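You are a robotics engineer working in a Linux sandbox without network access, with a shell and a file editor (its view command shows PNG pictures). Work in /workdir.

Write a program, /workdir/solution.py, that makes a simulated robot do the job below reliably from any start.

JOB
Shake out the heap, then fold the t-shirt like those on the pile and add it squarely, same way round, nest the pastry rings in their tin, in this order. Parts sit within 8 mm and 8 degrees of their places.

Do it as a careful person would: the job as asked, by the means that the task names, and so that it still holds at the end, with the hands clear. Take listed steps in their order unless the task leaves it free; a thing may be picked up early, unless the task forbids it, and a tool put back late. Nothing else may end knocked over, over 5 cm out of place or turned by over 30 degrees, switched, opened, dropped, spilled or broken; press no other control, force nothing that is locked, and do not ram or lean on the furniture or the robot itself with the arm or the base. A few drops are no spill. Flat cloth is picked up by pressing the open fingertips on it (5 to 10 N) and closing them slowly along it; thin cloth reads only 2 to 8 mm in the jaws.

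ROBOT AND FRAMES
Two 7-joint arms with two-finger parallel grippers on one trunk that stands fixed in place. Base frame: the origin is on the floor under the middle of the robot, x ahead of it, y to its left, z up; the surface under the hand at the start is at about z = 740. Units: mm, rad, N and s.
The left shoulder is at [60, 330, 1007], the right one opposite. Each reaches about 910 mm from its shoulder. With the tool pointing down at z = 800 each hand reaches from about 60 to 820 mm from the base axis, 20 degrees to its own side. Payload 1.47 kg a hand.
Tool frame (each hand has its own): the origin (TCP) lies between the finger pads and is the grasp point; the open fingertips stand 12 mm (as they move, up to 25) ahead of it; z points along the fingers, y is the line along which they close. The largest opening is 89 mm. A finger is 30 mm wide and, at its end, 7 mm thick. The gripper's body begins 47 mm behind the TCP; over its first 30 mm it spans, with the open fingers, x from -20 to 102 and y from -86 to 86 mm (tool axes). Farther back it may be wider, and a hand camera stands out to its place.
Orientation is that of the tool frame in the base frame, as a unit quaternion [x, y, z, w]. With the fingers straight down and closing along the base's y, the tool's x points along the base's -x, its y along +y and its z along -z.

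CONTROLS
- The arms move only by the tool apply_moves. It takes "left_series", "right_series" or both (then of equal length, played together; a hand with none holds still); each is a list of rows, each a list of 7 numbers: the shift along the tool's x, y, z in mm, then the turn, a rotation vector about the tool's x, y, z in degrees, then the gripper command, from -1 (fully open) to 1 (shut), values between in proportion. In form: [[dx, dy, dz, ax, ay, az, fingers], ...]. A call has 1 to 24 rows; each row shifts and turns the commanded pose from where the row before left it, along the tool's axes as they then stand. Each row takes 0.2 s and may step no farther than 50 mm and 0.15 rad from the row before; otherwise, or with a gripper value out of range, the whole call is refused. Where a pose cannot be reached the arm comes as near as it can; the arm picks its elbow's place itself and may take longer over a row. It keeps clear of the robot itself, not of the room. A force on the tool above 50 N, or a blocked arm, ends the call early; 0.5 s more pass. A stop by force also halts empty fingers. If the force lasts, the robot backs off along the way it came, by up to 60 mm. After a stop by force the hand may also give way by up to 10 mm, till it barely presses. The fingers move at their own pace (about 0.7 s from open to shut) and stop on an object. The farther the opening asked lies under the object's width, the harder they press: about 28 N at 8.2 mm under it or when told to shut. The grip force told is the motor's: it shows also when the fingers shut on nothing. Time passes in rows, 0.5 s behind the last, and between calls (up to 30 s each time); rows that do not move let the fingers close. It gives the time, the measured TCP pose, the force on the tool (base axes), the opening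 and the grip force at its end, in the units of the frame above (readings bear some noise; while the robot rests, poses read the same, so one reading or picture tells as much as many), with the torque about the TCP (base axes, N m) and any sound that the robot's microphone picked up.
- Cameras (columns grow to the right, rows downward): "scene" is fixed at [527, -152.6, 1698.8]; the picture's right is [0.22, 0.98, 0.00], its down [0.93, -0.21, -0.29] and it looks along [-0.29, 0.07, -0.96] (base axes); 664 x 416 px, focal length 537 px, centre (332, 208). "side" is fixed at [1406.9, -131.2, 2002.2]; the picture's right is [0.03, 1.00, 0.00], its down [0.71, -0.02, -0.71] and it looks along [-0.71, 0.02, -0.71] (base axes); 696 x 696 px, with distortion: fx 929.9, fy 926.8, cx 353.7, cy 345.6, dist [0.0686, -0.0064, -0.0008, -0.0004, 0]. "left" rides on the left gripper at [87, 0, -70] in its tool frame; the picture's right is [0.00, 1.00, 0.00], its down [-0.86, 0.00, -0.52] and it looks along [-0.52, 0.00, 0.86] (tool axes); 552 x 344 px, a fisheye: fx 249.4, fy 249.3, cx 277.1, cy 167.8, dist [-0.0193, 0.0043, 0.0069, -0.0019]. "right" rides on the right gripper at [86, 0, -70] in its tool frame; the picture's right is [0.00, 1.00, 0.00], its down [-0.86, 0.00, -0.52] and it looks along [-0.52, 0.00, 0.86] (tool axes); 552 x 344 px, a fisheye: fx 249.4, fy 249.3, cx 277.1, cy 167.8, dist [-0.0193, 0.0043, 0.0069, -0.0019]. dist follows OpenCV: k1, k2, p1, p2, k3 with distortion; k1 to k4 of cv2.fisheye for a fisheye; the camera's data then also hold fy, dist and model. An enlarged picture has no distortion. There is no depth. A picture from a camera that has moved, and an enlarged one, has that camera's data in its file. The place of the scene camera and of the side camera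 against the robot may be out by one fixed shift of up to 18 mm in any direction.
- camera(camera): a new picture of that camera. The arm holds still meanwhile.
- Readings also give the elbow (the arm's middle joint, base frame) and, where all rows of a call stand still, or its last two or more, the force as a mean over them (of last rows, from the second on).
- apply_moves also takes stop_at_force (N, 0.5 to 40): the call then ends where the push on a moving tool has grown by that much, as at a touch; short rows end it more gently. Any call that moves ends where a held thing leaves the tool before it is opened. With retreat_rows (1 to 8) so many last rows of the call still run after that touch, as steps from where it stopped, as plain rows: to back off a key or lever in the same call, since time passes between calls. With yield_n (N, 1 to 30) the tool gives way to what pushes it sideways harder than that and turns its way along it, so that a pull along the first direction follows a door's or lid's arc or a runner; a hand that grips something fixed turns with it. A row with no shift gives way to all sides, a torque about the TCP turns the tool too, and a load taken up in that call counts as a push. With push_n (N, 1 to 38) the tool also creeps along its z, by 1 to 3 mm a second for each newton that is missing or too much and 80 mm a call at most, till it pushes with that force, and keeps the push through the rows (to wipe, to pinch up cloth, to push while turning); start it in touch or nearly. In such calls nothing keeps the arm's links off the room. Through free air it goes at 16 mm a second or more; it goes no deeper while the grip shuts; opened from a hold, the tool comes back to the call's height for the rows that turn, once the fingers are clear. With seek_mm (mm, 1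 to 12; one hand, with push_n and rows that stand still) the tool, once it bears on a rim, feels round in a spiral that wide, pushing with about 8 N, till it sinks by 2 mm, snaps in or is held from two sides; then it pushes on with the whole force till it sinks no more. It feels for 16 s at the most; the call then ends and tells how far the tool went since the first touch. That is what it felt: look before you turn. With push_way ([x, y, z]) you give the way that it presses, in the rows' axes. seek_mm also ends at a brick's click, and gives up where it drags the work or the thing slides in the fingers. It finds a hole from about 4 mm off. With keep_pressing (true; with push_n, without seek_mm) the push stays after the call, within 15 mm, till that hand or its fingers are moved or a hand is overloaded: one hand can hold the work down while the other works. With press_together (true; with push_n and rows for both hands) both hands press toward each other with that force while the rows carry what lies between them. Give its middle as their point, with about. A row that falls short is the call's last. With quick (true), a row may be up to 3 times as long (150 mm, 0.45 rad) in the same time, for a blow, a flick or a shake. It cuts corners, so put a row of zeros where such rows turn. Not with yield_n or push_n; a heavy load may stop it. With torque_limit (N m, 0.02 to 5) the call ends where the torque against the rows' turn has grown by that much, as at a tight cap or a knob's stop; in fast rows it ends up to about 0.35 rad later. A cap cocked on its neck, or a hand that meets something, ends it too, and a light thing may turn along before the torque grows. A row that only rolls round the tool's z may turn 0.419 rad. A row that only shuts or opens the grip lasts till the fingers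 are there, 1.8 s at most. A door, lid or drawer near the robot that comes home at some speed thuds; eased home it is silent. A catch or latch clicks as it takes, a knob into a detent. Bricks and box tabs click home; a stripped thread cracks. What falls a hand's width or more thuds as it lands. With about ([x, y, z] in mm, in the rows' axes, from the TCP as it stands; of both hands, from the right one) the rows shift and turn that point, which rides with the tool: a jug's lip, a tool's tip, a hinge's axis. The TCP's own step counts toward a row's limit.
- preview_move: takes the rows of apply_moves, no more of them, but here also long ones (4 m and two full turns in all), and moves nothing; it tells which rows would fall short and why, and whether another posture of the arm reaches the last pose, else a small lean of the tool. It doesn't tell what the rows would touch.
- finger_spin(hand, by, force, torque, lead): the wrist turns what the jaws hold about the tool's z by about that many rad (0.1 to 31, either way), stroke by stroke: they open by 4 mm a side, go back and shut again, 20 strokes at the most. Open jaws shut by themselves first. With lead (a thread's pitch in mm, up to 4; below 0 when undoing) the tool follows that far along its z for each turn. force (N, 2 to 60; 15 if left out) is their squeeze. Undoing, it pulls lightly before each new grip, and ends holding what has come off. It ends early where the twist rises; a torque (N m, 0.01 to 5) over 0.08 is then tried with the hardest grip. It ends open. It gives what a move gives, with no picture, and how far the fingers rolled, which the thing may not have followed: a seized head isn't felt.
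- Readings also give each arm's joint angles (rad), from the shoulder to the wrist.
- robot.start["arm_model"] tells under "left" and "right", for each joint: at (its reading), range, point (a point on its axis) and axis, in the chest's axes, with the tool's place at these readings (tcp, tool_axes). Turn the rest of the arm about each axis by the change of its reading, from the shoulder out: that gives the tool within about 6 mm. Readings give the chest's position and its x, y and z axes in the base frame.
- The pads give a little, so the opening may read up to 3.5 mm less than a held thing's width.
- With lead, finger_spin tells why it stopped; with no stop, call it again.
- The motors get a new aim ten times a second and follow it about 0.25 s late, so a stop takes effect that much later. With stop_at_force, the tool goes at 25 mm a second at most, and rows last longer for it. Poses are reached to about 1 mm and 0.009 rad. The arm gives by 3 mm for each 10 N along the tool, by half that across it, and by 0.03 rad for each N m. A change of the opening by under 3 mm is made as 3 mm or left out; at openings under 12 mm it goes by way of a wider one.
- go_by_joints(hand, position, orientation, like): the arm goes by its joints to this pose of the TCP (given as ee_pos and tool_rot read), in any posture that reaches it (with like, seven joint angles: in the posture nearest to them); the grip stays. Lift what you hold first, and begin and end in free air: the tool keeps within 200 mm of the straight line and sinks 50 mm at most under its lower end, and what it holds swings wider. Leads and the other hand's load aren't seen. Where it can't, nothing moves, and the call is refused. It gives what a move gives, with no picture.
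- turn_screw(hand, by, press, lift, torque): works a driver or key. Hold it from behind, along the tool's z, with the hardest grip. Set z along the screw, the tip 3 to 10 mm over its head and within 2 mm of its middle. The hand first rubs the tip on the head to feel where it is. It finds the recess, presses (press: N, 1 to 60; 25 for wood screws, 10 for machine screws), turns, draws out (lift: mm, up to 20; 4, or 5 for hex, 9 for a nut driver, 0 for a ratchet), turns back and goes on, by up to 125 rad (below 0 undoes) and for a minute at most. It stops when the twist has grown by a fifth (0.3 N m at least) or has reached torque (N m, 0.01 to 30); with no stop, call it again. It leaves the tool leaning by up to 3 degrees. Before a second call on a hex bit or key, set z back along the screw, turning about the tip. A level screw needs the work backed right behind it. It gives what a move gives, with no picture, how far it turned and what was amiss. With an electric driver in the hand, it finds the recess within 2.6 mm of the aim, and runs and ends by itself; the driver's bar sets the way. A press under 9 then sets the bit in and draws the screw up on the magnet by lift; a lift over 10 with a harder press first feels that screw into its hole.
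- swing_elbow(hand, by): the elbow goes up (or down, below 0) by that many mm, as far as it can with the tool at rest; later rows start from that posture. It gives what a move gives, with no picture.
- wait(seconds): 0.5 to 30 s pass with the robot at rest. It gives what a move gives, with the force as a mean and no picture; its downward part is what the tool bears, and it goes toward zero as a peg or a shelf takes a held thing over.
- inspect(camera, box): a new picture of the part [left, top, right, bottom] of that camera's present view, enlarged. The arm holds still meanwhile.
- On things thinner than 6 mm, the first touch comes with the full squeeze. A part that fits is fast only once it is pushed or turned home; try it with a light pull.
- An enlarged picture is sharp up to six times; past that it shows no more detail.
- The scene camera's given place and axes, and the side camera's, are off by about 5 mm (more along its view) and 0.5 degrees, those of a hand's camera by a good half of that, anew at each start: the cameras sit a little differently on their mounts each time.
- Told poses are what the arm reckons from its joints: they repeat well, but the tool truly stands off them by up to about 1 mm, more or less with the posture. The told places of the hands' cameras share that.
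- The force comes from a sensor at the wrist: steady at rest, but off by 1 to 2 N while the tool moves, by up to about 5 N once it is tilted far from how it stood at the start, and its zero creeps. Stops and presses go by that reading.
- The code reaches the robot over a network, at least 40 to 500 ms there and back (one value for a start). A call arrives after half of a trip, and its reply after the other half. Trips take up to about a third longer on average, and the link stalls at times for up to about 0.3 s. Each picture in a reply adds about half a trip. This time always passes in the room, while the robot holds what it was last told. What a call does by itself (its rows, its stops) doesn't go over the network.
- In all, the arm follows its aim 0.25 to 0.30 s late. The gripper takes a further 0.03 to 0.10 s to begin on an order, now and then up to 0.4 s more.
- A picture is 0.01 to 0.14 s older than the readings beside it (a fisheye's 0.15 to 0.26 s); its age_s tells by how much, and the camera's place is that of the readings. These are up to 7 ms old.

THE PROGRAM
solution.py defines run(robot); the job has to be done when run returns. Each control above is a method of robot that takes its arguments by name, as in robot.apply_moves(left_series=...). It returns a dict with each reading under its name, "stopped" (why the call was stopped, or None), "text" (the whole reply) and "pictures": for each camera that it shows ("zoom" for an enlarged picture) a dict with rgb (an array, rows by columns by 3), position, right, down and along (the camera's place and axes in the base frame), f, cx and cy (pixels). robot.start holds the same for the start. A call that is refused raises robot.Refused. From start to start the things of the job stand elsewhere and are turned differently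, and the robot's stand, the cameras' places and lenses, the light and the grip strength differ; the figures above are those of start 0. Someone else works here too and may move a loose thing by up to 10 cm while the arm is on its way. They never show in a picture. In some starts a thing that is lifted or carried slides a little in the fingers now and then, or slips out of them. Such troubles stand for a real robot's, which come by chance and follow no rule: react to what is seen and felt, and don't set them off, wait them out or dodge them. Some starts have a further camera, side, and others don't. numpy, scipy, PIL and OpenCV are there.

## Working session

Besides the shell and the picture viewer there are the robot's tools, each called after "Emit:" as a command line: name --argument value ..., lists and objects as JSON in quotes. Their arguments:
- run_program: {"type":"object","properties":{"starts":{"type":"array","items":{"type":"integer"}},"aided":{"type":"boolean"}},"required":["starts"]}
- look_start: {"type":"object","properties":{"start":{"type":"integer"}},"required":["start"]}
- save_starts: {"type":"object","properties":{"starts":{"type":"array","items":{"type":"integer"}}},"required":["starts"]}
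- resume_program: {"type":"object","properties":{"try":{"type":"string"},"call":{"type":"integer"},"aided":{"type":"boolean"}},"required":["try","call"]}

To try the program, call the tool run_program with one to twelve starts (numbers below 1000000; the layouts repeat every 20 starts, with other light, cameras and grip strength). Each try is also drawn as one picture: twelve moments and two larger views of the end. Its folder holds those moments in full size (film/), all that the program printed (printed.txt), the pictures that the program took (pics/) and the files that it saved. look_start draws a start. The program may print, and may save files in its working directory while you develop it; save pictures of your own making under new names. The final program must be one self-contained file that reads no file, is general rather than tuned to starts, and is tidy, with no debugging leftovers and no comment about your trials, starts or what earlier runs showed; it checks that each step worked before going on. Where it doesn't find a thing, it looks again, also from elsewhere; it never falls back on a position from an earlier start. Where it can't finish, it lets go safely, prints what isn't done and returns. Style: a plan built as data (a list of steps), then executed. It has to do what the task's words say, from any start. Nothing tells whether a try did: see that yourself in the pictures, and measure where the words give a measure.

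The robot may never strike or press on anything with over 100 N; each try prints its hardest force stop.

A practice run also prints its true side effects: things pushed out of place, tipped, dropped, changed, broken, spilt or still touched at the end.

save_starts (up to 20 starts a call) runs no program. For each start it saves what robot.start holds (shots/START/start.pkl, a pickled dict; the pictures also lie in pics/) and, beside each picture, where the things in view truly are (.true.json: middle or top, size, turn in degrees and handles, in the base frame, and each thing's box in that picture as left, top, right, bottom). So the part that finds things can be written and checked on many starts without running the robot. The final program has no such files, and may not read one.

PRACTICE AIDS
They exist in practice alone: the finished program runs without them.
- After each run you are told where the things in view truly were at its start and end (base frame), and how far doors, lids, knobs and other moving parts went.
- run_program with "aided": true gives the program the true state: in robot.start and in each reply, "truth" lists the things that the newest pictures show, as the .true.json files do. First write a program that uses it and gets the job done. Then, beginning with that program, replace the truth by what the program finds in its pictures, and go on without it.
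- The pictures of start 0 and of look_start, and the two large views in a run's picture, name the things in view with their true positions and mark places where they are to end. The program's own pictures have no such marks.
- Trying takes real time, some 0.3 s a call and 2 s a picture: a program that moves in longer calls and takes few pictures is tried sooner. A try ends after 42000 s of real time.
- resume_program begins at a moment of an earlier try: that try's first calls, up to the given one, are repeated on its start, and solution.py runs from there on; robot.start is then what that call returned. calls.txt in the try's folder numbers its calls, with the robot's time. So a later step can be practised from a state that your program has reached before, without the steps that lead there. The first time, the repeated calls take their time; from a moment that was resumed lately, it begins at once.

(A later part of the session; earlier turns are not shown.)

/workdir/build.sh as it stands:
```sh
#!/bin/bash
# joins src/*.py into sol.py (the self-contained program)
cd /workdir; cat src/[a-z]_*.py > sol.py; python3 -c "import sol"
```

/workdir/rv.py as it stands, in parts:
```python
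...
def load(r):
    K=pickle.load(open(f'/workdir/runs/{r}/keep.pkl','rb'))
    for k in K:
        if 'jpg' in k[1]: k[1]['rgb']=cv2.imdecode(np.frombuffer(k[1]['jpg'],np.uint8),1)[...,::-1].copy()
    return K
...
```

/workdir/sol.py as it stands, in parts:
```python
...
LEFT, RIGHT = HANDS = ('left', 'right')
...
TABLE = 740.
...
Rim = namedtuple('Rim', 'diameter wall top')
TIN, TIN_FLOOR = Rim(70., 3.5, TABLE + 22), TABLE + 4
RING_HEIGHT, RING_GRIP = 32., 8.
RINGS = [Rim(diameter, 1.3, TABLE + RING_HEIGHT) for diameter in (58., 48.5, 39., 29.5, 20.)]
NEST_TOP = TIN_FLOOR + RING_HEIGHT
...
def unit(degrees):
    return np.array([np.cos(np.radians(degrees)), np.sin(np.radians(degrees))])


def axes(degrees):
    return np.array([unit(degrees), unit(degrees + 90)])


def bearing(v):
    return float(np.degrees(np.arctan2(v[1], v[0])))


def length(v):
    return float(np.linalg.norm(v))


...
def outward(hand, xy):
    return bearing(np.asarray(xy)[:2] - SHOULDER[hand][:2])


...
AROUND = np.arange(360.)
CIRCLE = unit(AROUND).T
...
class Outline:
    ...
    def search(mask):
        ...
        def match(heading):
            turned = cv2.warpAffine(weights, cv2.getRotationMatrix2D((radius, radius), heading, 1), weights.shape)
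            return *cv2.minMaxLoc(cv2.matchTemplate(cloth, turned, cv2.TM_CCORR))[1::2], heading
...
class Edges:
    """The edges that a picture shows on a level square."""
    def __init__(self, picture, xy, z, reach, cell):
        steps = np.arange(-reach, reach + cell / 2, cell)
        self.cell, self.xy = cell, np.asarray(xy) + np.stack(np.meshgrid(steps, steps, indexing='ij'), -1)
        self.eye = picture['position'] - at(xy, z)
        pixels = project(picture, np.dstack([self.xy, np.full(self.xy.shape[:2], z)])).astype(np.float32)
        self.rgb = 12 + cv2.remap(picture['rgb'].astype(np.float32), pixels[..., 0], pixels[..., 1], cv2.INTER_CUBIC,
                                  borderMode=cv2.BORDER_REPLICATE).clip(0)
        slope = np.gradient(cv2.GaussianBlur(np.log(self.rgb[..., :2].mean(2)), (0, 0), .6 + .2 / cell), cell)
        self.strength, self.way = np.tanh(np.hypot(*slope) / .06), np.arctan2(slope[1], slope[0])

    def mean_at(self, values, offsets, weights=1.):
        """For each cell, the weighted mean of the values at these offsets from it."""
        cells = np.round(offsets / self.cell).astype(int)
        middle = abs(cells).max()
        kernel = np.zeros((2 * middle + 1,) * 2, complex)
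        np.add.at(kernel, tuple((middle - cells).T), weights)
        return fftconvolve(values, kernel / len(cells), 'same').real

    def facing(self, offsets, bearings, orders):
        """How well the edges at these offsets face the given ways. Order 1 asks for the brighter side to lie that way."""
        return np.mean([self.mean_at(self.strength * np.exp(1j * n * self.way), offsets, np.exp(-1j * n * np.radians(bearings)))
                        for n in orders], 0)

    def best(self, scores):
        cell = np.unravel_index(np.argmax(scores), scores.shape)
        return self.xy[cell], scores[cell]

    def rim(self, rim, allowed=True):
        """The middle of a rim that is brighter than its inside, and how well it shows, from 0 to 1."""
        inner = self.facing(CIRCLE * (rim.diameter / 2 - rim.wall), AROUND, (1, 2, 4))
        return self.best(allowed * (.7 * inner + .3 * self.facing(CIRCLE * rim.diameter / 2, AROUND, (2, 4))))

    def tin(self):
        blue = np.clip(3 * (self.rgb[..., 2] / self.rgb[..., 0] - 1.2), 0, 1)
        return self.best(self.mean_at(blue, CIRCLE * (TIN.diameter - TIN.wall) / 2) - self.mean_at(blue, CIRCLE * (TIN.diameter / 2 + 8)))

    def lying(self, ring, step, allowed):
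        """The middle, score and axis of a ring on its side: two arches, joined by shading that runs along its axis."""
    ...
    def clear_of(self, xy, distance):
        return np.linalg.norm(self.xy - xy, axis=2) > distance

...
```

View /tmp/a.png

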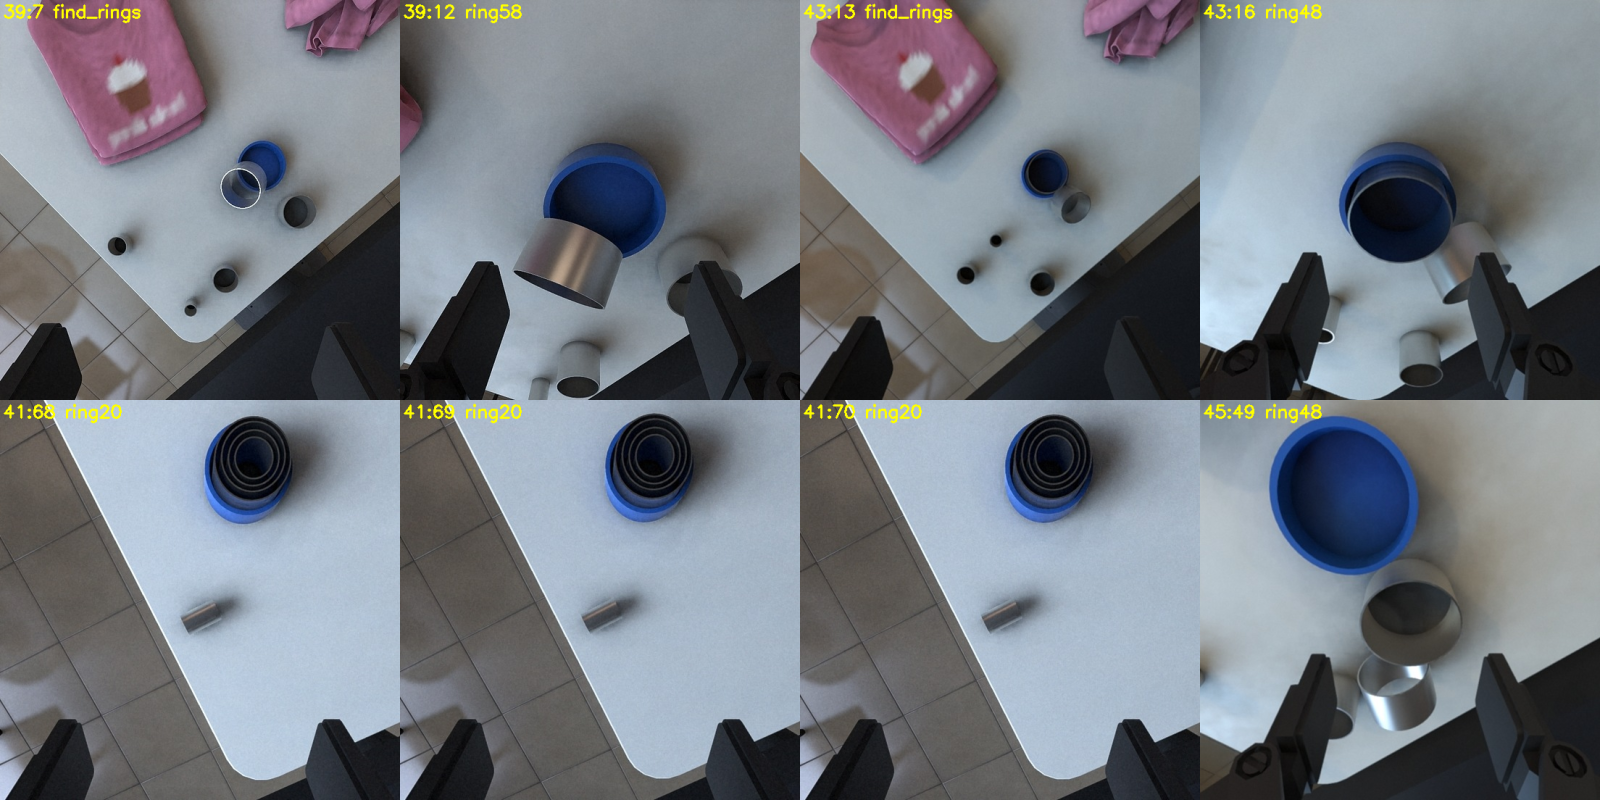

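```bash
cd /workdir; grep -hE "RIM 70|TIN " runs/015_start40/log.txt | head -12; echo; grep -E "TIN |KEEP" runs/015_start44/log.txt | sed -n 28,52p | tr '\n' ' '; echo; grep -B3 -A22 "LYING \[463.0, 55.0\] 0.5 156" runs/015_start40/log.txt | cut -c1-200 | head -30; for r in runs/013_start* runs/015_start*; do echo -n "$r "; grep -h "RIM 70" $r/log.txt | awk '{printf "%s ",$NF}'; echo; done; cat devlog.py
```

```text
   TIN [438.0, -19.0] 1.0
   RIM 70.0 [438.8, -23.2] 0.6
   TIN [437.0, -19.0] 1.0
   RIM 70.0 [441.2, -23.0] 0.5
   TIN [438.0, -19.0] 1.0
   RIM 70.0 [440.8, -21.8] 0.7
   TIN [442.4, -23.0] 0.8
   TIN [442.4, -23.0] 0.7
   TIN [440.4, -23.0] 0.6
   TIN [441.4, -22.0] 0.6
   TIN [437.0, -18.0] 0.8
   TIN [438.0, -19.0] 0.8

   KEEP 20 ring48    KEEP 21 ring48    KEEP 22 ring48    TIN [365.4, -28.0] 0.8    KEEP 23 find_rings    TIN [398.0, -62.0] 1.0    KEEP 24 ring48    KEEP 25 ring48    KEEP 26 ring48    TIN [364.6, -29.0] 0.8    KEEP 27 find_rings    TIN [398.0, -63.0] 1.0    KEEP 28 ring48    KEEP 29 ring48    KEEP 30 ring48    TIN [398.4, -68.0] 0.7    KEEP 31 ring48    KEEP 32 ring39    KEEP 33 ring39    TIN [398.4, -68.0] 0.6    KEEP 34 ring39    KEEP 35 ring30    KEEP 36 ring30    TIN [398.4, -68.0] 0.8    KEEP 37 find_rings 
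#73 inspect 2s t=129.3 {'camera': 'left', 'box': [147, 3, 407, 263]} 
     truth {"centre": [494, -325, 775], "corners": [[490, -434, 744], [580, -385, 754], [505, -231, 744], [404, -271, 741]], "top_z": 861, "own_corners": [[428, -321, 741], [486, -320, 741], [528, -42
   KEEP 24 ring30
   LYING [463.0, 55.0] 0.5 156.0 4
#74 apply_moves 8s t=132.3 {'quick': True} 
     left 4 [468.7, 53.4, 848.6] F [-0.2, 0.0, 0.2] open 62.8 q [0.6, 0.5, -0.1, 1.7, 0.1, 1.3, 0.1]
#75 apply_moves 15s t=137.0 {'stop_at_force': 3} STOP stopped in row 19 (left hand): the force on the tool changed by as much as was asked; the commanded pose now lies on the row's line, as far along 
     left 19 [470.3, 52.3, 774.4] F [-0.1, 0.0, 0.6] open 62.8 q [0.6, 0.6, -0.0, 1.8, 0.1, 1.1, 0.1]
     text: left joints allow a turn about the tool's z of: [3.84, -3.491] | stopped in row 19 (left hand): the force on the tool changed by as much as was asked; the commanded pose now lies on the row
#76 apply_moves 7s t=138.6 {} 
     left 5 [469.6, 52.6, 834.8] F [0.2, 0.1, 0.5] open 68.8 q [0.6, 0.5, -0.0, 1.7, 0.1, 1.3, 0.1]
  STOPPED the ring is not in the tin yet
  RINGS [437.0, -18.0] None [0.7, -0.3] -1.5 {'ring': [440, -21, 751], 'largest': [439, -21, 760], 'large': [439, -21, 760], 'medium': [440, -21, 760], 'small': [467, 65, 755, 90, 55], 'smallest': [39
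STEP find_rings call 76 t 138.6
#77 apply_moves 2s t=139.4 {'quick': True} 
     right 1 [329.8, -539.8, 1120.3] F [0.0, -0.4, -0.3] open 88.7 q [-0.2, -0.5, -0.4, 2.0, -0.2, 1.6, -0.5]
#78 apply_moves 6s t=141.5 {'quick': True} 
     left 3 [340.9, 76.4, 1102.7] F [-0.2, 0.0, 0.2] open 88.7 q [0.7, -0.6, 0.0, 2.4, 0.0, 1.1, -0.0]
#79 inspect 2s t=141.5 {'camera': 'left', 'box': [147, 3, 407, 263]} 
     truth {"centre": [494, -325, 775], "corners": [[490, -434, 744], [580, -385, 754], [505, -231, 744], [404, -271, 741]], "top_z": 861, "own_corners": [[428, -321, 741], [486, -320, 741], [528, -42
   KEEP 25 find_rings
   TIN [438.0, -19.0] 0.8
   RIM 29.5 [424.0, -224.0] 0.4
   RIM 20.0 [395.0, 74.0] 1.0
#80 apply_moves 8s t=144.5 {'quick': True} 
     left 3 [375.4, -68.6, 1102.7] F [-0.1, 0.0, 0.3] open 88.7 q [0.8, -0.2, 0.1, 2.0, 0.0, 1.0, -0.0]
runs/013_start28 0.1 0.8 0.7 
runs/013_start29 0.8 0.9 0.9 0.9 
runs/013_start30 0.8 0.8 
runs/013_start31 0.8 0.8 
runs/013_start32 0.8 0.8 
runs/013_start33 0.9 0.9 
runs/013_start34 0.9 0.8 
runs/015_start39 0.9 0.6 
runs/015_start40 0.6 0.5 0.7 
runs/015_start41 0.7 
runs/015_start42 0.9 
runs/015_start43 0.8 
runs/015_start44 0.9 0.9 
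runs/015_start45 1.0 0.7 0.7 0.7 
"""development only: a robot wrapper that logs calls and keeps the truth"""
import time, os, json, pickle, numpy as np
_L = None
def log(*a):
    global _L
    if _L is None: _L = open('log.txt', 'w')
    print(*[np.round(x, 1).tolist() if isinstance(x, (np.ndarray, np.floating, float)) else x for x in a], file=_L, flush=True)
class Spy:
    def __init__(s, robot):
        s.r = robot; s.start = robot.start; s.Refused = robot.Refused; s.n = 0; s.truth = {}; s.t = 0; s.keep(robot.start)
    def keep(s, r):
        for t in r.get('truth') or []:
            k = t['name']
            if k.startswith('folded'): k += ' top' if t['centre'][2] > 760 else ' low'
            s.truth[k] = t
    def __getattr__(s, name):
        f = getattr(s.r, name)
        def g(**k):
            if name == "preview_move": return f(**k)
            t0 = time.time(); s.n += 1
            r = f(**k); s.keep(r); s.t = r.get('time', s.t)
            opts = {a: b for a, b in k.items() if not a.endswith('series') and a not in ('orientation', 'like', 'position')}
            log('#%d %s %.0fs t=%s' % (s.n, name, time.time() - t0, s.t), opts, 'STOP ' + str(r['stopped']) if r['stopped'] else '')
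            for h in ('left', 'right'):
                if h + '_series' in k or k.get('hand') == h:
                    log('    ', h, len(k.get(h + '_series', [])), r[h + '_ee_pos'], 'F', r[h + '_wrist_force'], 'open', r[h + '_opening'], 'q', np.array(r[h + '_joint angles']))
            if 'short' in r.get('text', '') or r['stopped']: log('     text:', ' | '.join(l for l in r['text'].split('\n') if not l.startswith(('left_','right_','chest','time')))[:500])
            if name in ('camera', 'inspect'):
                t = s.truth.get('pink t-shirt')
                if t and r.get('truth'): log('     truth', json.dumps({a: b for a, b in t.items() if a not in ('name', 'box')}).replace('.0,', ',').replace('.0]', ']'))
            return r
        return g
def start_number(): return int(os.getcwd().split('start')[-1])
```

```bash
cd /workdir; grep -B2 "RIM 70" runs/015_start40/log.txt | grep KEEP; python3 rv.py /tmp/a.png 4 400 015_start40:4,6,8,24 015_start44:20,21,22,30; grep -A12 "KEEP 21 " runs/015_start44/log.txt | cut -c1-220
```

```text
   KEEP 4 ring58
   KEEP 6 ring58
   KEEP 8 ring58
   KEEP 21 ring48
   RIM 48.5 [335.2, -240.2] 0.9
#71 apply_moves 9s t=157.2 {'stop_at_force': 3} 
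     left 10 [333.7, -235.1, 786.1] F [0.1, -0.2, -0.2] open 64.6 q [1.1, 0.7, 0.0, 1.5, -0.0, 0.9, 0.0]
#72 apply_moves 5s t=158.4 {} 
     left 2 [333.9, -235.1, 786.1] F [-0.5, -0.5, 1.7] open 46.7 q [1.1, 0.7, 0.0, 1.5, -0.0, 0.9, 0.0]
#73 apply_moves 11s t=160.6 {} 
     left 7 [394.7, -63.0, 830.3] F [0.1, 0.3, -0.4] open 46.7 q [0.9, 0.3, -0.0, 2.0, 0.0, 0.8, -0.0]
#74 inspect 2s t=160.6 {'camera': 'left', 'box': [137, 20, 417, 300]} 
     truth {"centre": [486, -335, 775], "corners": [[474, -429, 744], [575, -389, 741], [489, -227, 744], [400, -276, 754]], "top_z": 861, "own_corners": [[552, -339, 741], [494, -340, 741], [451, -241, 741], [541, -414,
   KEEP 22 ring48
   TIN [365.4, -28.0] 0.8
#75 apply_moves 11s t=163.1 {} 
```

View /tmp/a.png

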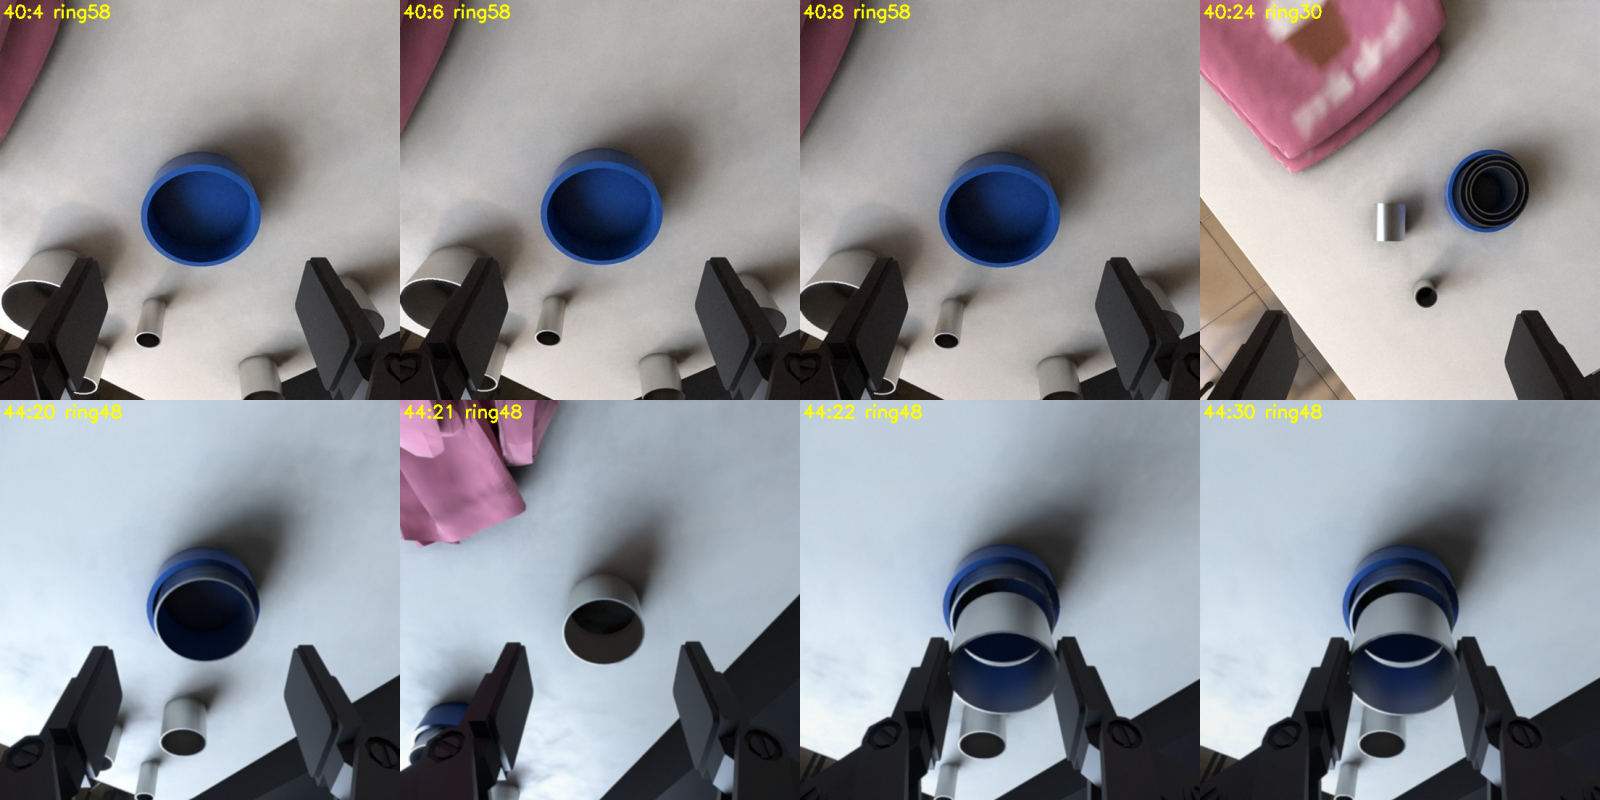

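```bash
cd /workdir; cat > /tmp/t1.py <<'E'
import numpy as np, sol, glob, re
from sol import *
from rv import load
def P(k): return {a:(np.array(b) if a in('position','right','down','along') else b) for a,b in k[1].items()}
K=load('015_start40')
for i in (4,6,8):
    print([ (d,np.round(x,1).tolist(),round(s,2)) for d in (-6,-3,-1.5,0,3,6) for x,s in [Edges(P(K[i]),(440,-21),TIN.top+d,51,.25).rim(TIN)]])
K=load('015_start41')
for i in (-3,-2,-1):
    p=P(K[i]); print(p['position'])
    for dz in (0,):
        e=Edges(p,(401,161),TABLE+10+dz,68,1.); print(e.lying(RINGS[4],4,~e.clear_of((401,161),28)))
        e=Edges(p,(401,161),TABLE+10+dz,68,.6); print(e.lying(RINGS[4],4,~e.clear_of((401,161),28)))
E
python3 /tmp/t1.py; grep -A14 "LYING \[400.0, 163.0\] 0.6 90.0 15" runs/015_start41/log.txt | head -40 | cut -c1-200 | grep -v truth; grep -m1 -A0 "RINGS.*\] \[\|RINGS.*None \[" runs/015_start41/log.txt
```

```text
[(-6, [438.5, -20.8], np.float64(0.88)), (-3, [439.8, -22.0], np.float64(0.68)), (-1.5, [439.0, -23.8], np.float64(0.6)), (0, [439.2, -24.2], np.float64(0.61)), (3, [440.8, -23.5], np.float64(0.57)), (6, [444.0, -25.5], np.float64(0.59))]
[(-6, [439.5, -21.0], np.float64(0.87)), (-3, [440.5, -22.2], np.float64(0.86)), (-1.5, [441.2, -23.2], np.float64(0.51)), (0, [440.2, -23.2], np.float64(0.58)), (3, [441.5, -23.8], np.float64(0.6)), (6, [444.8, -26.2], np.float64(0.53))]
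[(-6, [438.8, -19.8], np.float64(0.86)), (-3, [440.0, -21.0], np.float64(0.87)), (-1.5, [440.8, -21.8], np.float64(0.68)), (0, [440.2, -23.8], np.float64(0.58)), (3, [440.8, -23.2], np.float64(0.62)), (6, [444.2, -25.0], np.float64(0.52))]
[ 399.7  163.4 1008.7]
(array([401., 162.]), np.float64(0.1677314029255928), np.float64(104.0))
(array([400.2, 161.4]), np.float64(0.22600856841278869), np.float64(104.0))
[ 399.5  164.6 1009.2]
(array([405., 161.]), np.float64(0.21830046129622632), np.float64(88.0))
(array([406.8, 163.2]), np.float64(0.2849302199906815), np.float64(96.0))
[ 397.7  163.4 1009.5]
(array([405., 161.]), np.float64(0.1409952946759431), np.float64(84.0))
(array([399. , 162.6]), np.float64(0.37392660158452923), np.float64(88.0))
   LYING [400.0, 163.0] 0.6 90.0 15
#81 apply_moves 41s t=142.6 {'quick': True} 
     left 2 [350.2, 188.2, 912.3] F [-0.1, -1.1, 0.6] open 88.8 q [0.5, -0.8, -0.0, 3.0, -0.0, 0.5, 0.0]
#82 inspect 3s t=142.6 {'camera': 'left', 'box': [147, 3, 407, 263]} 
   KEEP 26 ring20
#83 apply_moves 4s t=144.4 {'quick': True} 
     left 1 [351.9, 186.8, 912.7] F [-0.1, -1.0, 0.5] open 88.8 q [0.5, -0.7, -0.0, 3.0, -0.0, 0.5, 0.0]
#84 inspect 2s t=144.4 {'camera': 'left', 'box': [147, 3, 407, 263]} 
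   KEEP 27 ring20
#85 apply_moves 4s t=146.1 {'quick': True} 
     left 1 [352.0, 186.8, 913.1] F [-0.1, -1.0, 0.5] open 88.8 q [0.5, -0.7, -0.0, 3.0, -0.0, 0.5, 0.0]
#86 inspect 2s t=146.1 {'camera': 'left', 'box': [147, 3, 407, 263]} 
  RINGS [482.0, 76.0] None [0.2, 0.7] 3.0 {'ring': [489, 75, 751], 'largest': [373, 73, 756], 'large': [325, -51, 756], 'medium': [263, 26, 756], 'small': [404, 158, 756], 'smallest': [326, 161, 756]}
```

```bash
cd /workdir; cat > /tmp/t2.py <<'E'
import numpy as np, sol, glob, re
from sol import *
from rv import load
def P(k): return {a:(np.array(b) if a in('position','right','down','along') else b) for a,b in k[1].items()}
for r in sorted(glob.glob('runs/01[35]_start*')):
    L=open(r+'/log.txt').read().split('\n')
    try: K=load(r[5:])
    except Exception as e: continue
    dep=None; idx=None; keep=None; out=[]
    for l in L:
        m=re.match(r'\s*KEEP (\d+)',l)
        if m: keep=int(m[1])
        m=re.search(r'RINGS .*\[(-?[\d.]+), (-?[\d.]+)\] (-?[\d.]+) \{',l)
        if m and dep is None and 'None {' not in l: dep=float(m[3]); se=np.array([float(m[1]),float(m[2])])
        if 'RIM 70' in l and dep is not None and idx is None and float(l.split()[-1])>.4: idx=keep
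    if idx is None: print(r,'-'); continue
    T=np.array(K[idx][2]['ring tin']['centre'][:2]); spin=outward(LEFT,T)
    e=Edges(P(K[idx]),T,TIN.top+dep,51,.25)
    ins={d:e.best(e.facing(CIRCLE*d/2,AROUND,(1,2,4))) for d in np.arange(59,66,.5)}
    outs={d:e.best(e.facing(CIRCLE*d/2,AROUND,(2,4))) for d in np.arange(66,74,.5)}
    di=max(ins,key=lambda d:ins[d][1]); do=max(outs,key=lambda d:outs[d][1])
    print(r[5:],dep,se,'in',di,round(ins[di][1],2),(axes(spin)@(ins[di][0]-T)-se).round(1),'out',do,round(outs[do][1],2),(axes(spin)@(outs[do][0]-T)-se).round(1),K[idx][2]['ring tin'].get('size'))
E
python3 /tmp/t2.py
```

```text
013_start28 3.0 [2.6 1.7] in 61.5 0.94 [-0.5 -0.4] out 68.5 0.94 [-0.3 -0.6] [70.0, 70.0, 22.0]
013_start29 1.5 [-0.2  0.4] in 62.0 0.95 [-0.5  2.2] out 68.5 0.88 [-0.4  1.5] [70.0, 70.0, 22.0]
013_start30 3.0 [1.  0.8] in 62.0 0.94 [-0.3 -0.1] out 69.0 0.79 [-0.3 -0.1] [70.0, 70.0, 22.0]
013_start31 0.0 [1.1 2.9] in 62.0 0.88 [0.  0.2] out 69.5 0.88 [-0.1 -0.4] [70.0, 70.0, 22.0]
013_start32 1.5 [ 2.4 -0.7] in 62.0 0.93 [-0.1  1.3] out 68.5 0.94 [0.1 0.7] [70.0, 70.0, 22.0]
013_start33 1.5 [-1.6  0.5] in 62.5 0.93 [-0.  -0.1] out 69.5 0.83 [-0.  -0.1] [70.0, 70.0, 22.0]
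013_start34 1.5 [ 5.3 -1. ] in 62.0 0.97 [-1.  -0.3] out 68.5 0.87 [-1.4 -0.3] [70.0, 70.0, 22.0]
015_start39 9.0 [5.4 1.5] in 62.5 0.96 [-1.3  0.1] out 69.5 0.89 [-1.3 -0.3] [70.0, 70.0, 22.0]
015_start40 -1.5 [ 0.7 -0.3] in 61.0 0.88 [ 0.9 -0.6] out 67.5 0.9 [ 1.  -0.5] [70.0, 70.0, 22.0]
015_start41 3.0 [0.2 0.7] in 62.0 0.86 [-0.6 -0.1] out 68.5 0.91 [-0.6 -0.1] [70.0, 70.0, 22.0]
015_start42 -3.0 [-0.6  3.2] in 61.5 0.96 [1.6 0.7] out 68.0 0.88 [2.1 0.6] [70.0, 70.0, 22.0]
015_start43 1.5 [1.  0.7] in 62.0 0.95 [-1.2 -0.9] out 68.5 0.78 [-0.8 -1.2] [70.0, 70.0, 22.0]
015_start44 0.0 [ 5.3 -1.1] in 62.0 0.98 [ 0.3 -0.8] out 68.5 0.91 [ 0.5 -0.9] [70.0, 70.0, 22.0]
015_start45 1.5 [ 0.1 -2.6] in 63.0 0.97 [-1.5 -0.5] out 69.5 0.98 [-1.3 -0.7] [70.0, 70.0, 22.0]
```

```bash
cd /workdir; python3 - <<'E'
p='src/a_motion.py'; s=open(p).read()
s=s.replace("Rim(70., 3.5, TABLE + 22)","Rim(68.7, 3.35, TABLE + 22)")
open(p,'w').write(s)
p='src/b_vision.py'; s=open(p).read()
s=s.replace("""        self.strength, self.way = np.tanh(np.hypot(*slope) / .06), np.arctan2(slope[1], slope[0])
""","""        self.strength, self.way = np.tanh(np.hypot(*slope) / .06), np.arctan2(slope[1], slope[0])
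        self.blue = np.clip(3 * (self.rgb[..., 2] / self.rgb[..., 0] - 1.2), 0, 1)
""")
s=s.replace("""    def tin(self):
        blue = np.clip(3 * (self.rgb[..., 2] / self.rgb[..., 0] - 1.2), 0, 1)
        return self.best(self.mean_at(blue, CIRCLE * (TIN.diameter - TIN.wall) / 2) - self.mean_at(blue, CIRCLE * (TIN.diameter / 2 + 8)))
""","""    def tin(self, allowed=True):
        on_rim, beside = (self.mean_at(self.blue, CIRCLE * (TIN.diameter / 2 + out)) for out in (-TIN.wall / 2, 8))
        return self.best(allowed * (on_rim - beside))

    def blue_around(self, xy, rim):
        \"\"\"How blue a rim is at each degree of its circle.\"\"\"
        cells = (xy + CIRCLE * (rim.diameter - rim.wall) / 2 - self.xy[0, 0]) / self.cell
        return ndimage.map_coordinates(self.blue, cells.T, order=1, mode='nearest')
""")
open(p,'w').write(s)
E
./build.sh; cat > /tmp/t3.py <<'E'
import numpy as np, sol, glob, re
from sol import *
from rv import load
def P(k): return {a:(np.array(b) if a in('position','right','down','along') else b) for a,b in k[1].items()}
names={58.:'largest',48.5:'large',39.:'medium',29.5:'small',20.:'smallest'}
rows=[]; moved=[]
for r in sorted(glob.glob('runs/01[35]_start*')):
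    L=open(r+'/log.txt').read().split('\n'); K=load(r[5:]); dep=None; keep=None
    for n,l in enumerate(L):
        m=re.match(r'\s*KEEP (\d+)',l)
        if m: keep=int(m[1])
        m=re.search(r'RINGS .*\[(-?[\d.]+), (-?[\d.]+)\] (-?[\d.]+) \{',l)
        if m and dep is None and 'None {' not in l: dep=float(m[3])
        if dep is None or not K[keep][0].startswith('ring'): continue
        k=K[keep]; p=P(k); T=np.array(k[2]['ring tin']['centre'][:2])
        m=re.match(r'\s*RIM ([\d.]+) \[(-?[\d.]+), (-?[\d.]+)\] ([\d.]+)',l)
        if m and float(m[1])<60 and p['position'][2]<915 and length(np.array([float(m[2]),float(m[3])])-T)<30 and abs(length(p['position'][:2]-T)-87)<12:
            ring=[x for x in RINGS if x.diameter==float(m[1])][0]; t=k[2][names[ring.diameter]+' pastry ring']['centre']
            e=Edges(p,T,NEST_TOP+dep,ring.diameter/2+16,.25); xy,s=e.rim(ring)
            rows.append((length(t[:2]-T)<8,ring.diameter,round(s,2),round(length(xy-T)),round(e.blue_around(xy,ring).mean(),2)))
        if 'TIN' in l and p['position'][2]<915:
            o=[]
            for sh in [np.zeros(2)]+[30*unit(a) for a in range(0,360,60)]:
                e=Edges(p,T+sh,TIN.top,60,1.); o.append(e.tin(~e.clear_of(T+sh,12))[1])
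            moved.append((round(o[0],2),round(max(o[1:]),2)))
for t in (True,False):
    R=np.array([x[1:] for x in rows if x[0]==t]); print(t,len(R))
    if t: print(R.min(0),R.max(0),np.sort(R[:,1])[:6],np.sort(R[:,3])[-8:])
    else: print(R[R[:,1]>.45].tolist())
M=np.array(moved); print(np.sort(M[:,0])[:12],np.sort(M[:,1])[-12:],np.median(M,0))
# leaning
for r,i in (('015_start39',7),('015_start39',9),('015_start39',13),('015_start43',13),('015_start43',14),('015_start43',4),('015_start44',23),('015_start41',-4)):
    k=load(r)[i]; T=np.array(k[2]['ring tin']['centre'][:2]); e=Edges(P(k),T,TIN.top,60,.5); xy,s=e.tin()
    b=ndimage.uniform_filter1d(e.blue_around(xy,TIN),40,mode='wrap'); print(r,i,k[0],P(k)['position'][:2]-T,b.min().round(2),b.argmin(),[(n[:8],round(bearing(np.array(v['centre'][:2])-T))%360) for n,v in k[2].items() if 'ring' in n and 10<v['tilt']<80])
E
python3 /tmp/t3.py
```

```text
True 54
[20.   0.9  1.   0. ] [58.          1.          8.          0.27000001] [0.9  0.92 0.93 0.94 0.94 0.95] [0.07       0.08       0.09       0.09       0.12       0.15000001
 0.2        0.27000001]
False 39
[[58.0, 0.46, 13.0, 0.699999988079071], [58.0, 0.53, 14.0, 0.7900000214576721], [58.0, 0.53, 14.0, 0.7900000214576721], [58.0, 0.53, 14.0, 0.800000011920929], [58.0, 0.54, 14.0, 0.800000011920929], [58.0, 0.54, 14.0, 0.7900000214576721], [48.5, 0.46, 3.0, 0.6000000238418579], [58.0, 0.55, 7.0, 0.7099999785423279], [58.0, 0.64, 8.0, 0.8100000023841858], [58.0, 0.66, 7.0, 0.8100000023841858], [58.0, 0.82, 7.0, 1.0], [58.0, 0.82, 7.0, 1.0], [58.0, 0.83, 7.0, 1.0], [58.0, 0.82, 7.0, 1.0], [58.0, 0.79, 7.0, 1.0], [58.0, 0.81, 7.0, 1.0], [58.0, 0.83, 7.0, 1.0]]
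[0.52 0.54 0.56 0.58 0.59 0.61 0.61 0.62 0.62 0.64 0.64 0.65] [0.31 0.31 0.32 0.33 0.33 0.33 0.38 0.38 0.45 0.47 0.56 0.75] [0.735 0.225]
015_start39 7 find_rings [  4.8 115.4] 0.63 36 [('largest ', 95)]
015_start39 9 find_rings [  9.2 114.7] 0.61 39 [('largest ', 95)]
015_start39 13 find_rings [  7.2 116.1] 0.73 99 [('largest ', 125)]
015_start43 13 find_rings [-5.7 92.7] 0.33 184 [('large pa', 178)]
015_start43 14 find_rings [ 25.9 -53.6] 0.58 187 [('large pa', 178)]
015_start43 4 find_rings [-4.7 93.4] 1.0 201 []
015_start44 23 find_rings [-14.1 101.9] 0.99 151 []
015_start41 -4 ring20 [ 68.8 -42.2] 0.3 140 []
```

```bash
cd /workdir; cat > /tmp/t4.py <<'E'
import numpy as np, sol, glob, re
from sol import *
from rv import load
def P(k): return {a:(np.array(b) if a in('position','right','down','along') else b) for a,b in k[1].items()}
names={58.:'largest',48.5:'large',39.:'medium',29.5:'small',20.:'smallest'}
for r in sorted(glob.glob('runs/015_start*')):
  K=load(r[5:]); out=[]
  for i,k in enumerate(K):
    if k[0]!='find_rings': continue
    T=np.array(k[2]['ring tin']['centre'][:2]); p=P(k)
    if length(p['position'][:2]-T)>125: continue
    e=Edges(p,T,TIN.top,110,1.); xy,s=e.tin()
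    bare=e.clear_of(xy,43); lean=[]
    for d,n in names.items():
        v=k[2][n+' pastry ring']; c=np.array(v['centre'][:2])
        if v['tilt']<10: bare&=e.clear_of(c,d/2+9)
        else: lean.append((n,int(v['tilt']),round(bearing(c-T))%360,round(length(c-T))))
    pile=[v for n,v in k[2].items() if n.startswith('folded')][0]
    bare&=(e.xy[...,0]<pile['centre'][0]-140)
    dens=ndimage.gaussian_filter(bare*e.strength**2,12)
    pts=xy+52*CIRCLE; v=ndimage.map_coordinates(dens,(pts-e.xy[0,0]).T,order=1)
    out.append((round(float(v.max()),2),int(v.argmax()),lean))
  print(r[5:],out[:9])
E
python3 /tmp/t4.py
```

```text
015_start39 [(0.09, 250, []), (0.29, 77, [('largest', 38, 95, 38)]), (0.29, 77, [('largest', 38, 95, 38)]), (0.27, 75, [('largest', 38, 95, 38)]), (0.28, 112, [('largest', 29, 125, 49)]), (0.35, 119, [('largest', 29, 125, 49)]), (0.26, 109, [('largest', 29, 125, 49)]), (0.34, 116, [('largest', 29, 125, 49)]), (0.26, 110, [('largest', 29, 124, 50)])]
015_start40 [(0.18, 258, []), (0.18, 258, []), (0.18, 257, []), (0.23, 76, [('small', 90, 73, 90)]), (0.32, 72, [('small', 90, 73, 90)]), (0.23, 75, [('small', 90, 73, 90)]), (0.34, 73, [('small', 90, 73, 90)]), (0.23, 74, [('small', 90, 73, 90)]), (0.32, 72, [('small', 90, 73, 90)])]
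015_start41 [(0.23, 254, []), (0.22, 236, []), (0.22, 238, [('smallest', 90, 136, 123)]), (0.21, 236, [('smallest', 90, 136, 123)]), (0.2, 243, [('smallest', 90, 136, 123)]), (0.2, 242, [('smallest', 90, 136, 123)]), (0.22, 238, [('smallest', 90, 136, 123)]), (0.23, 237, [('smallest', 90, 136, 123)]), (0.23, 239, [('smallest', 90, 136, 123)])]
015_start42 [(0.1, 240, []), (0.1, 245, []), (0.1, 241, [])]
015_start43 [(0.08, 244, []), (0.06, 81, []), (0.26, 180, [('large', 30, 178, 59)]), (0.29, 178, [('large', 30, 178, 59)]), (0.26, 180, [('large', 30, 178, 59)]), (0.3, 178, [('large', 30, 178, 59)]), (0.24, 178, [('large', 30, 178, 59)]), (0.29, 178, [('large', 30, 178, 59)]), (0.24, 179, [('large', 30, 178, 59)])]
015_start44 [(0.23, 264, []), (0.24, 259, []), (0.25, 82, [('large', 90, 97, 64)]), (0.31, 100, [('large', 90, 97, 64)]), (0.23, 258, [('large', 180, 251, 184)]), (0.24, 258, [('large', 180, 250, 184)]), (0.24, 257, [('large', 180, 250, 184)]), (0.23, 260, [('large', 180, 243, 2), ('small', 90, 88, 122)]), (0.23, 256, [('large', 180, 243, 2), ('small', 90, 88, 122)])]
015_start45 [(0.03, 224, []), (0.34, 96, [('largest', 36, 112, 40)]), (0.35, 96, [('largest', 36, 112, 40)]), (0.34, 96, [('largest', 36, 112, 40)]), (0.33, 97, [('largest', 36, 112, 40)]), (0.31, 92, [('largest', 36, 112, 40)]), (0.28, 118, [('largest', 28, 131, 53)]), (0.38, 125, [('largest', 28, 131, 53)]), (0.27, 119, [('largest', 28, 131, 53)])]
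```

```bash
cd /workdir; python3 - <<'E'
p='src/b_vision.py'; s=open(p).read()
s=s.replace("""    def tin(self, allowed=True):""","""    def tilted(self, ring):
        \"\"\"The middle, score and direction of tilt of a ring's rim that shows as an ellipse.\"\"\"
        def fit(squash, axis):
            rim, normals = CIRCLE * [squash, 1] * (ring.diameter - ring.wall) / 2 @ axes(axis), CIRCLE * [1, squash]
            return *self.best(self.facing(rim, np.degrees(np.arctan2(normals[:, 1], normals[:, 0])) + axis, (2, 4))), axis
        return max((fit(squash, axis) for squash in (.93, .85, .77, .68) for axis in range(0, 180, 12)), key=lambda found: found[1])

    def tin(self, allowed=True):""")
open(p,'w').write(s)
E
./build.sh; cat > /tmp/t5.py <<'E'
import numpy as np, sol, glob, re, time
from sol import *
from rv import load
def P(k): return {a:(np.array(b) if a in('position','right','down','along') else b) for a,b in k[1].items()}
names={58.:'largest',48.5:'large',39.:'medium',29.5:'small',20.:'smallest'}
for r,n,ring in (('39',6,0),('43',6,1),('45',7,0),('44',7,1),('40',7,3),('41',4,4)):
  K=load('015_start'+r); out=[]; ring=RINGS[ring]
  for i,k in enumerate(K):
    if k[0]!='find_rings': continue
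    T=np.array(k[2]['ring tin']['centre'][:2]); p=P(k)
    if length(p['position'][:2]-T)>125: continue
    t=time.time();e=Edges(p,T,TABLE+42,105,1.); xy,s,ax=e.tilted(ring)
    v=k[2][names[ring.diameter]+' pastry ring']; c=np.array(v['centre'][:2])
    out.append((round(float(s),2),round(length(xy-c)),int(ax),int(v['tilt']),round(bearing(c-T))%180))
    if len(out)>=n: break
  print(r,out,round(time.time()-t,1))
E
python3 /tmp/t5.py
```

```text
39 [(0.74, 124, 108, 0, 87), (0.84, 6, 108, 38, 95), (0.85, 8, 96, 38, 95), (0.87, 9, 96, 38, 95), (0.75, 9, 144, 29, 125), (0.83, 10, 132, 29, 125)] 0.6
43 [(0.68, 3, 0, 0, 177), (0.69, 5, 24, 0, 177), (0.77, 9, 12, 30, 178), (0.82, 7, 168, 30, 178), (0.77, 8, 12, 30, 178), (0.79, 8, 168, 30, 178)] 0.6
45 [(0.84, 114, 96, 0, 95), (0.93, 11, 120, 36, 112), (0.92, 9, 132, 36, 112), (0.93, 9, 132, 36, 112), (0.91, 10, 132, 36, 112), (0.86, 10, 108, 36, 112), (0.66, 46, 60, 28, 131)] 0.7
44 [(0.66, 103, 96, 0, 85), (0.66, 6, 96, 0, 85), (0.77, 67, 96, 90, 97), (0.7, 78, 96, 90, 97), (0.75, 184, 96, 180, 71), (0.77, 184, 96, 180, 70), (0.77, 184, 96, 180, 70)] 0.7
40 [(0.61, 96, 168, 0, 104), (0.63, 95, 168, 0, 104), (0.62, 95, 168, 0, 104), (0.67, 90, 168, 90, 73), (0.61, 98, 72, 90, 73), (0.66, 89, 156, 90, 73), (0.62, 96, 24, 90, 73)] 0.5
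41 [(0.82, 74, 72, 0, 152), (0.81, 75, 72, 0, 152), (0.58, 120, 24, 90, 136), (0.6, 118, 0, 90, 136)] 0.5
```

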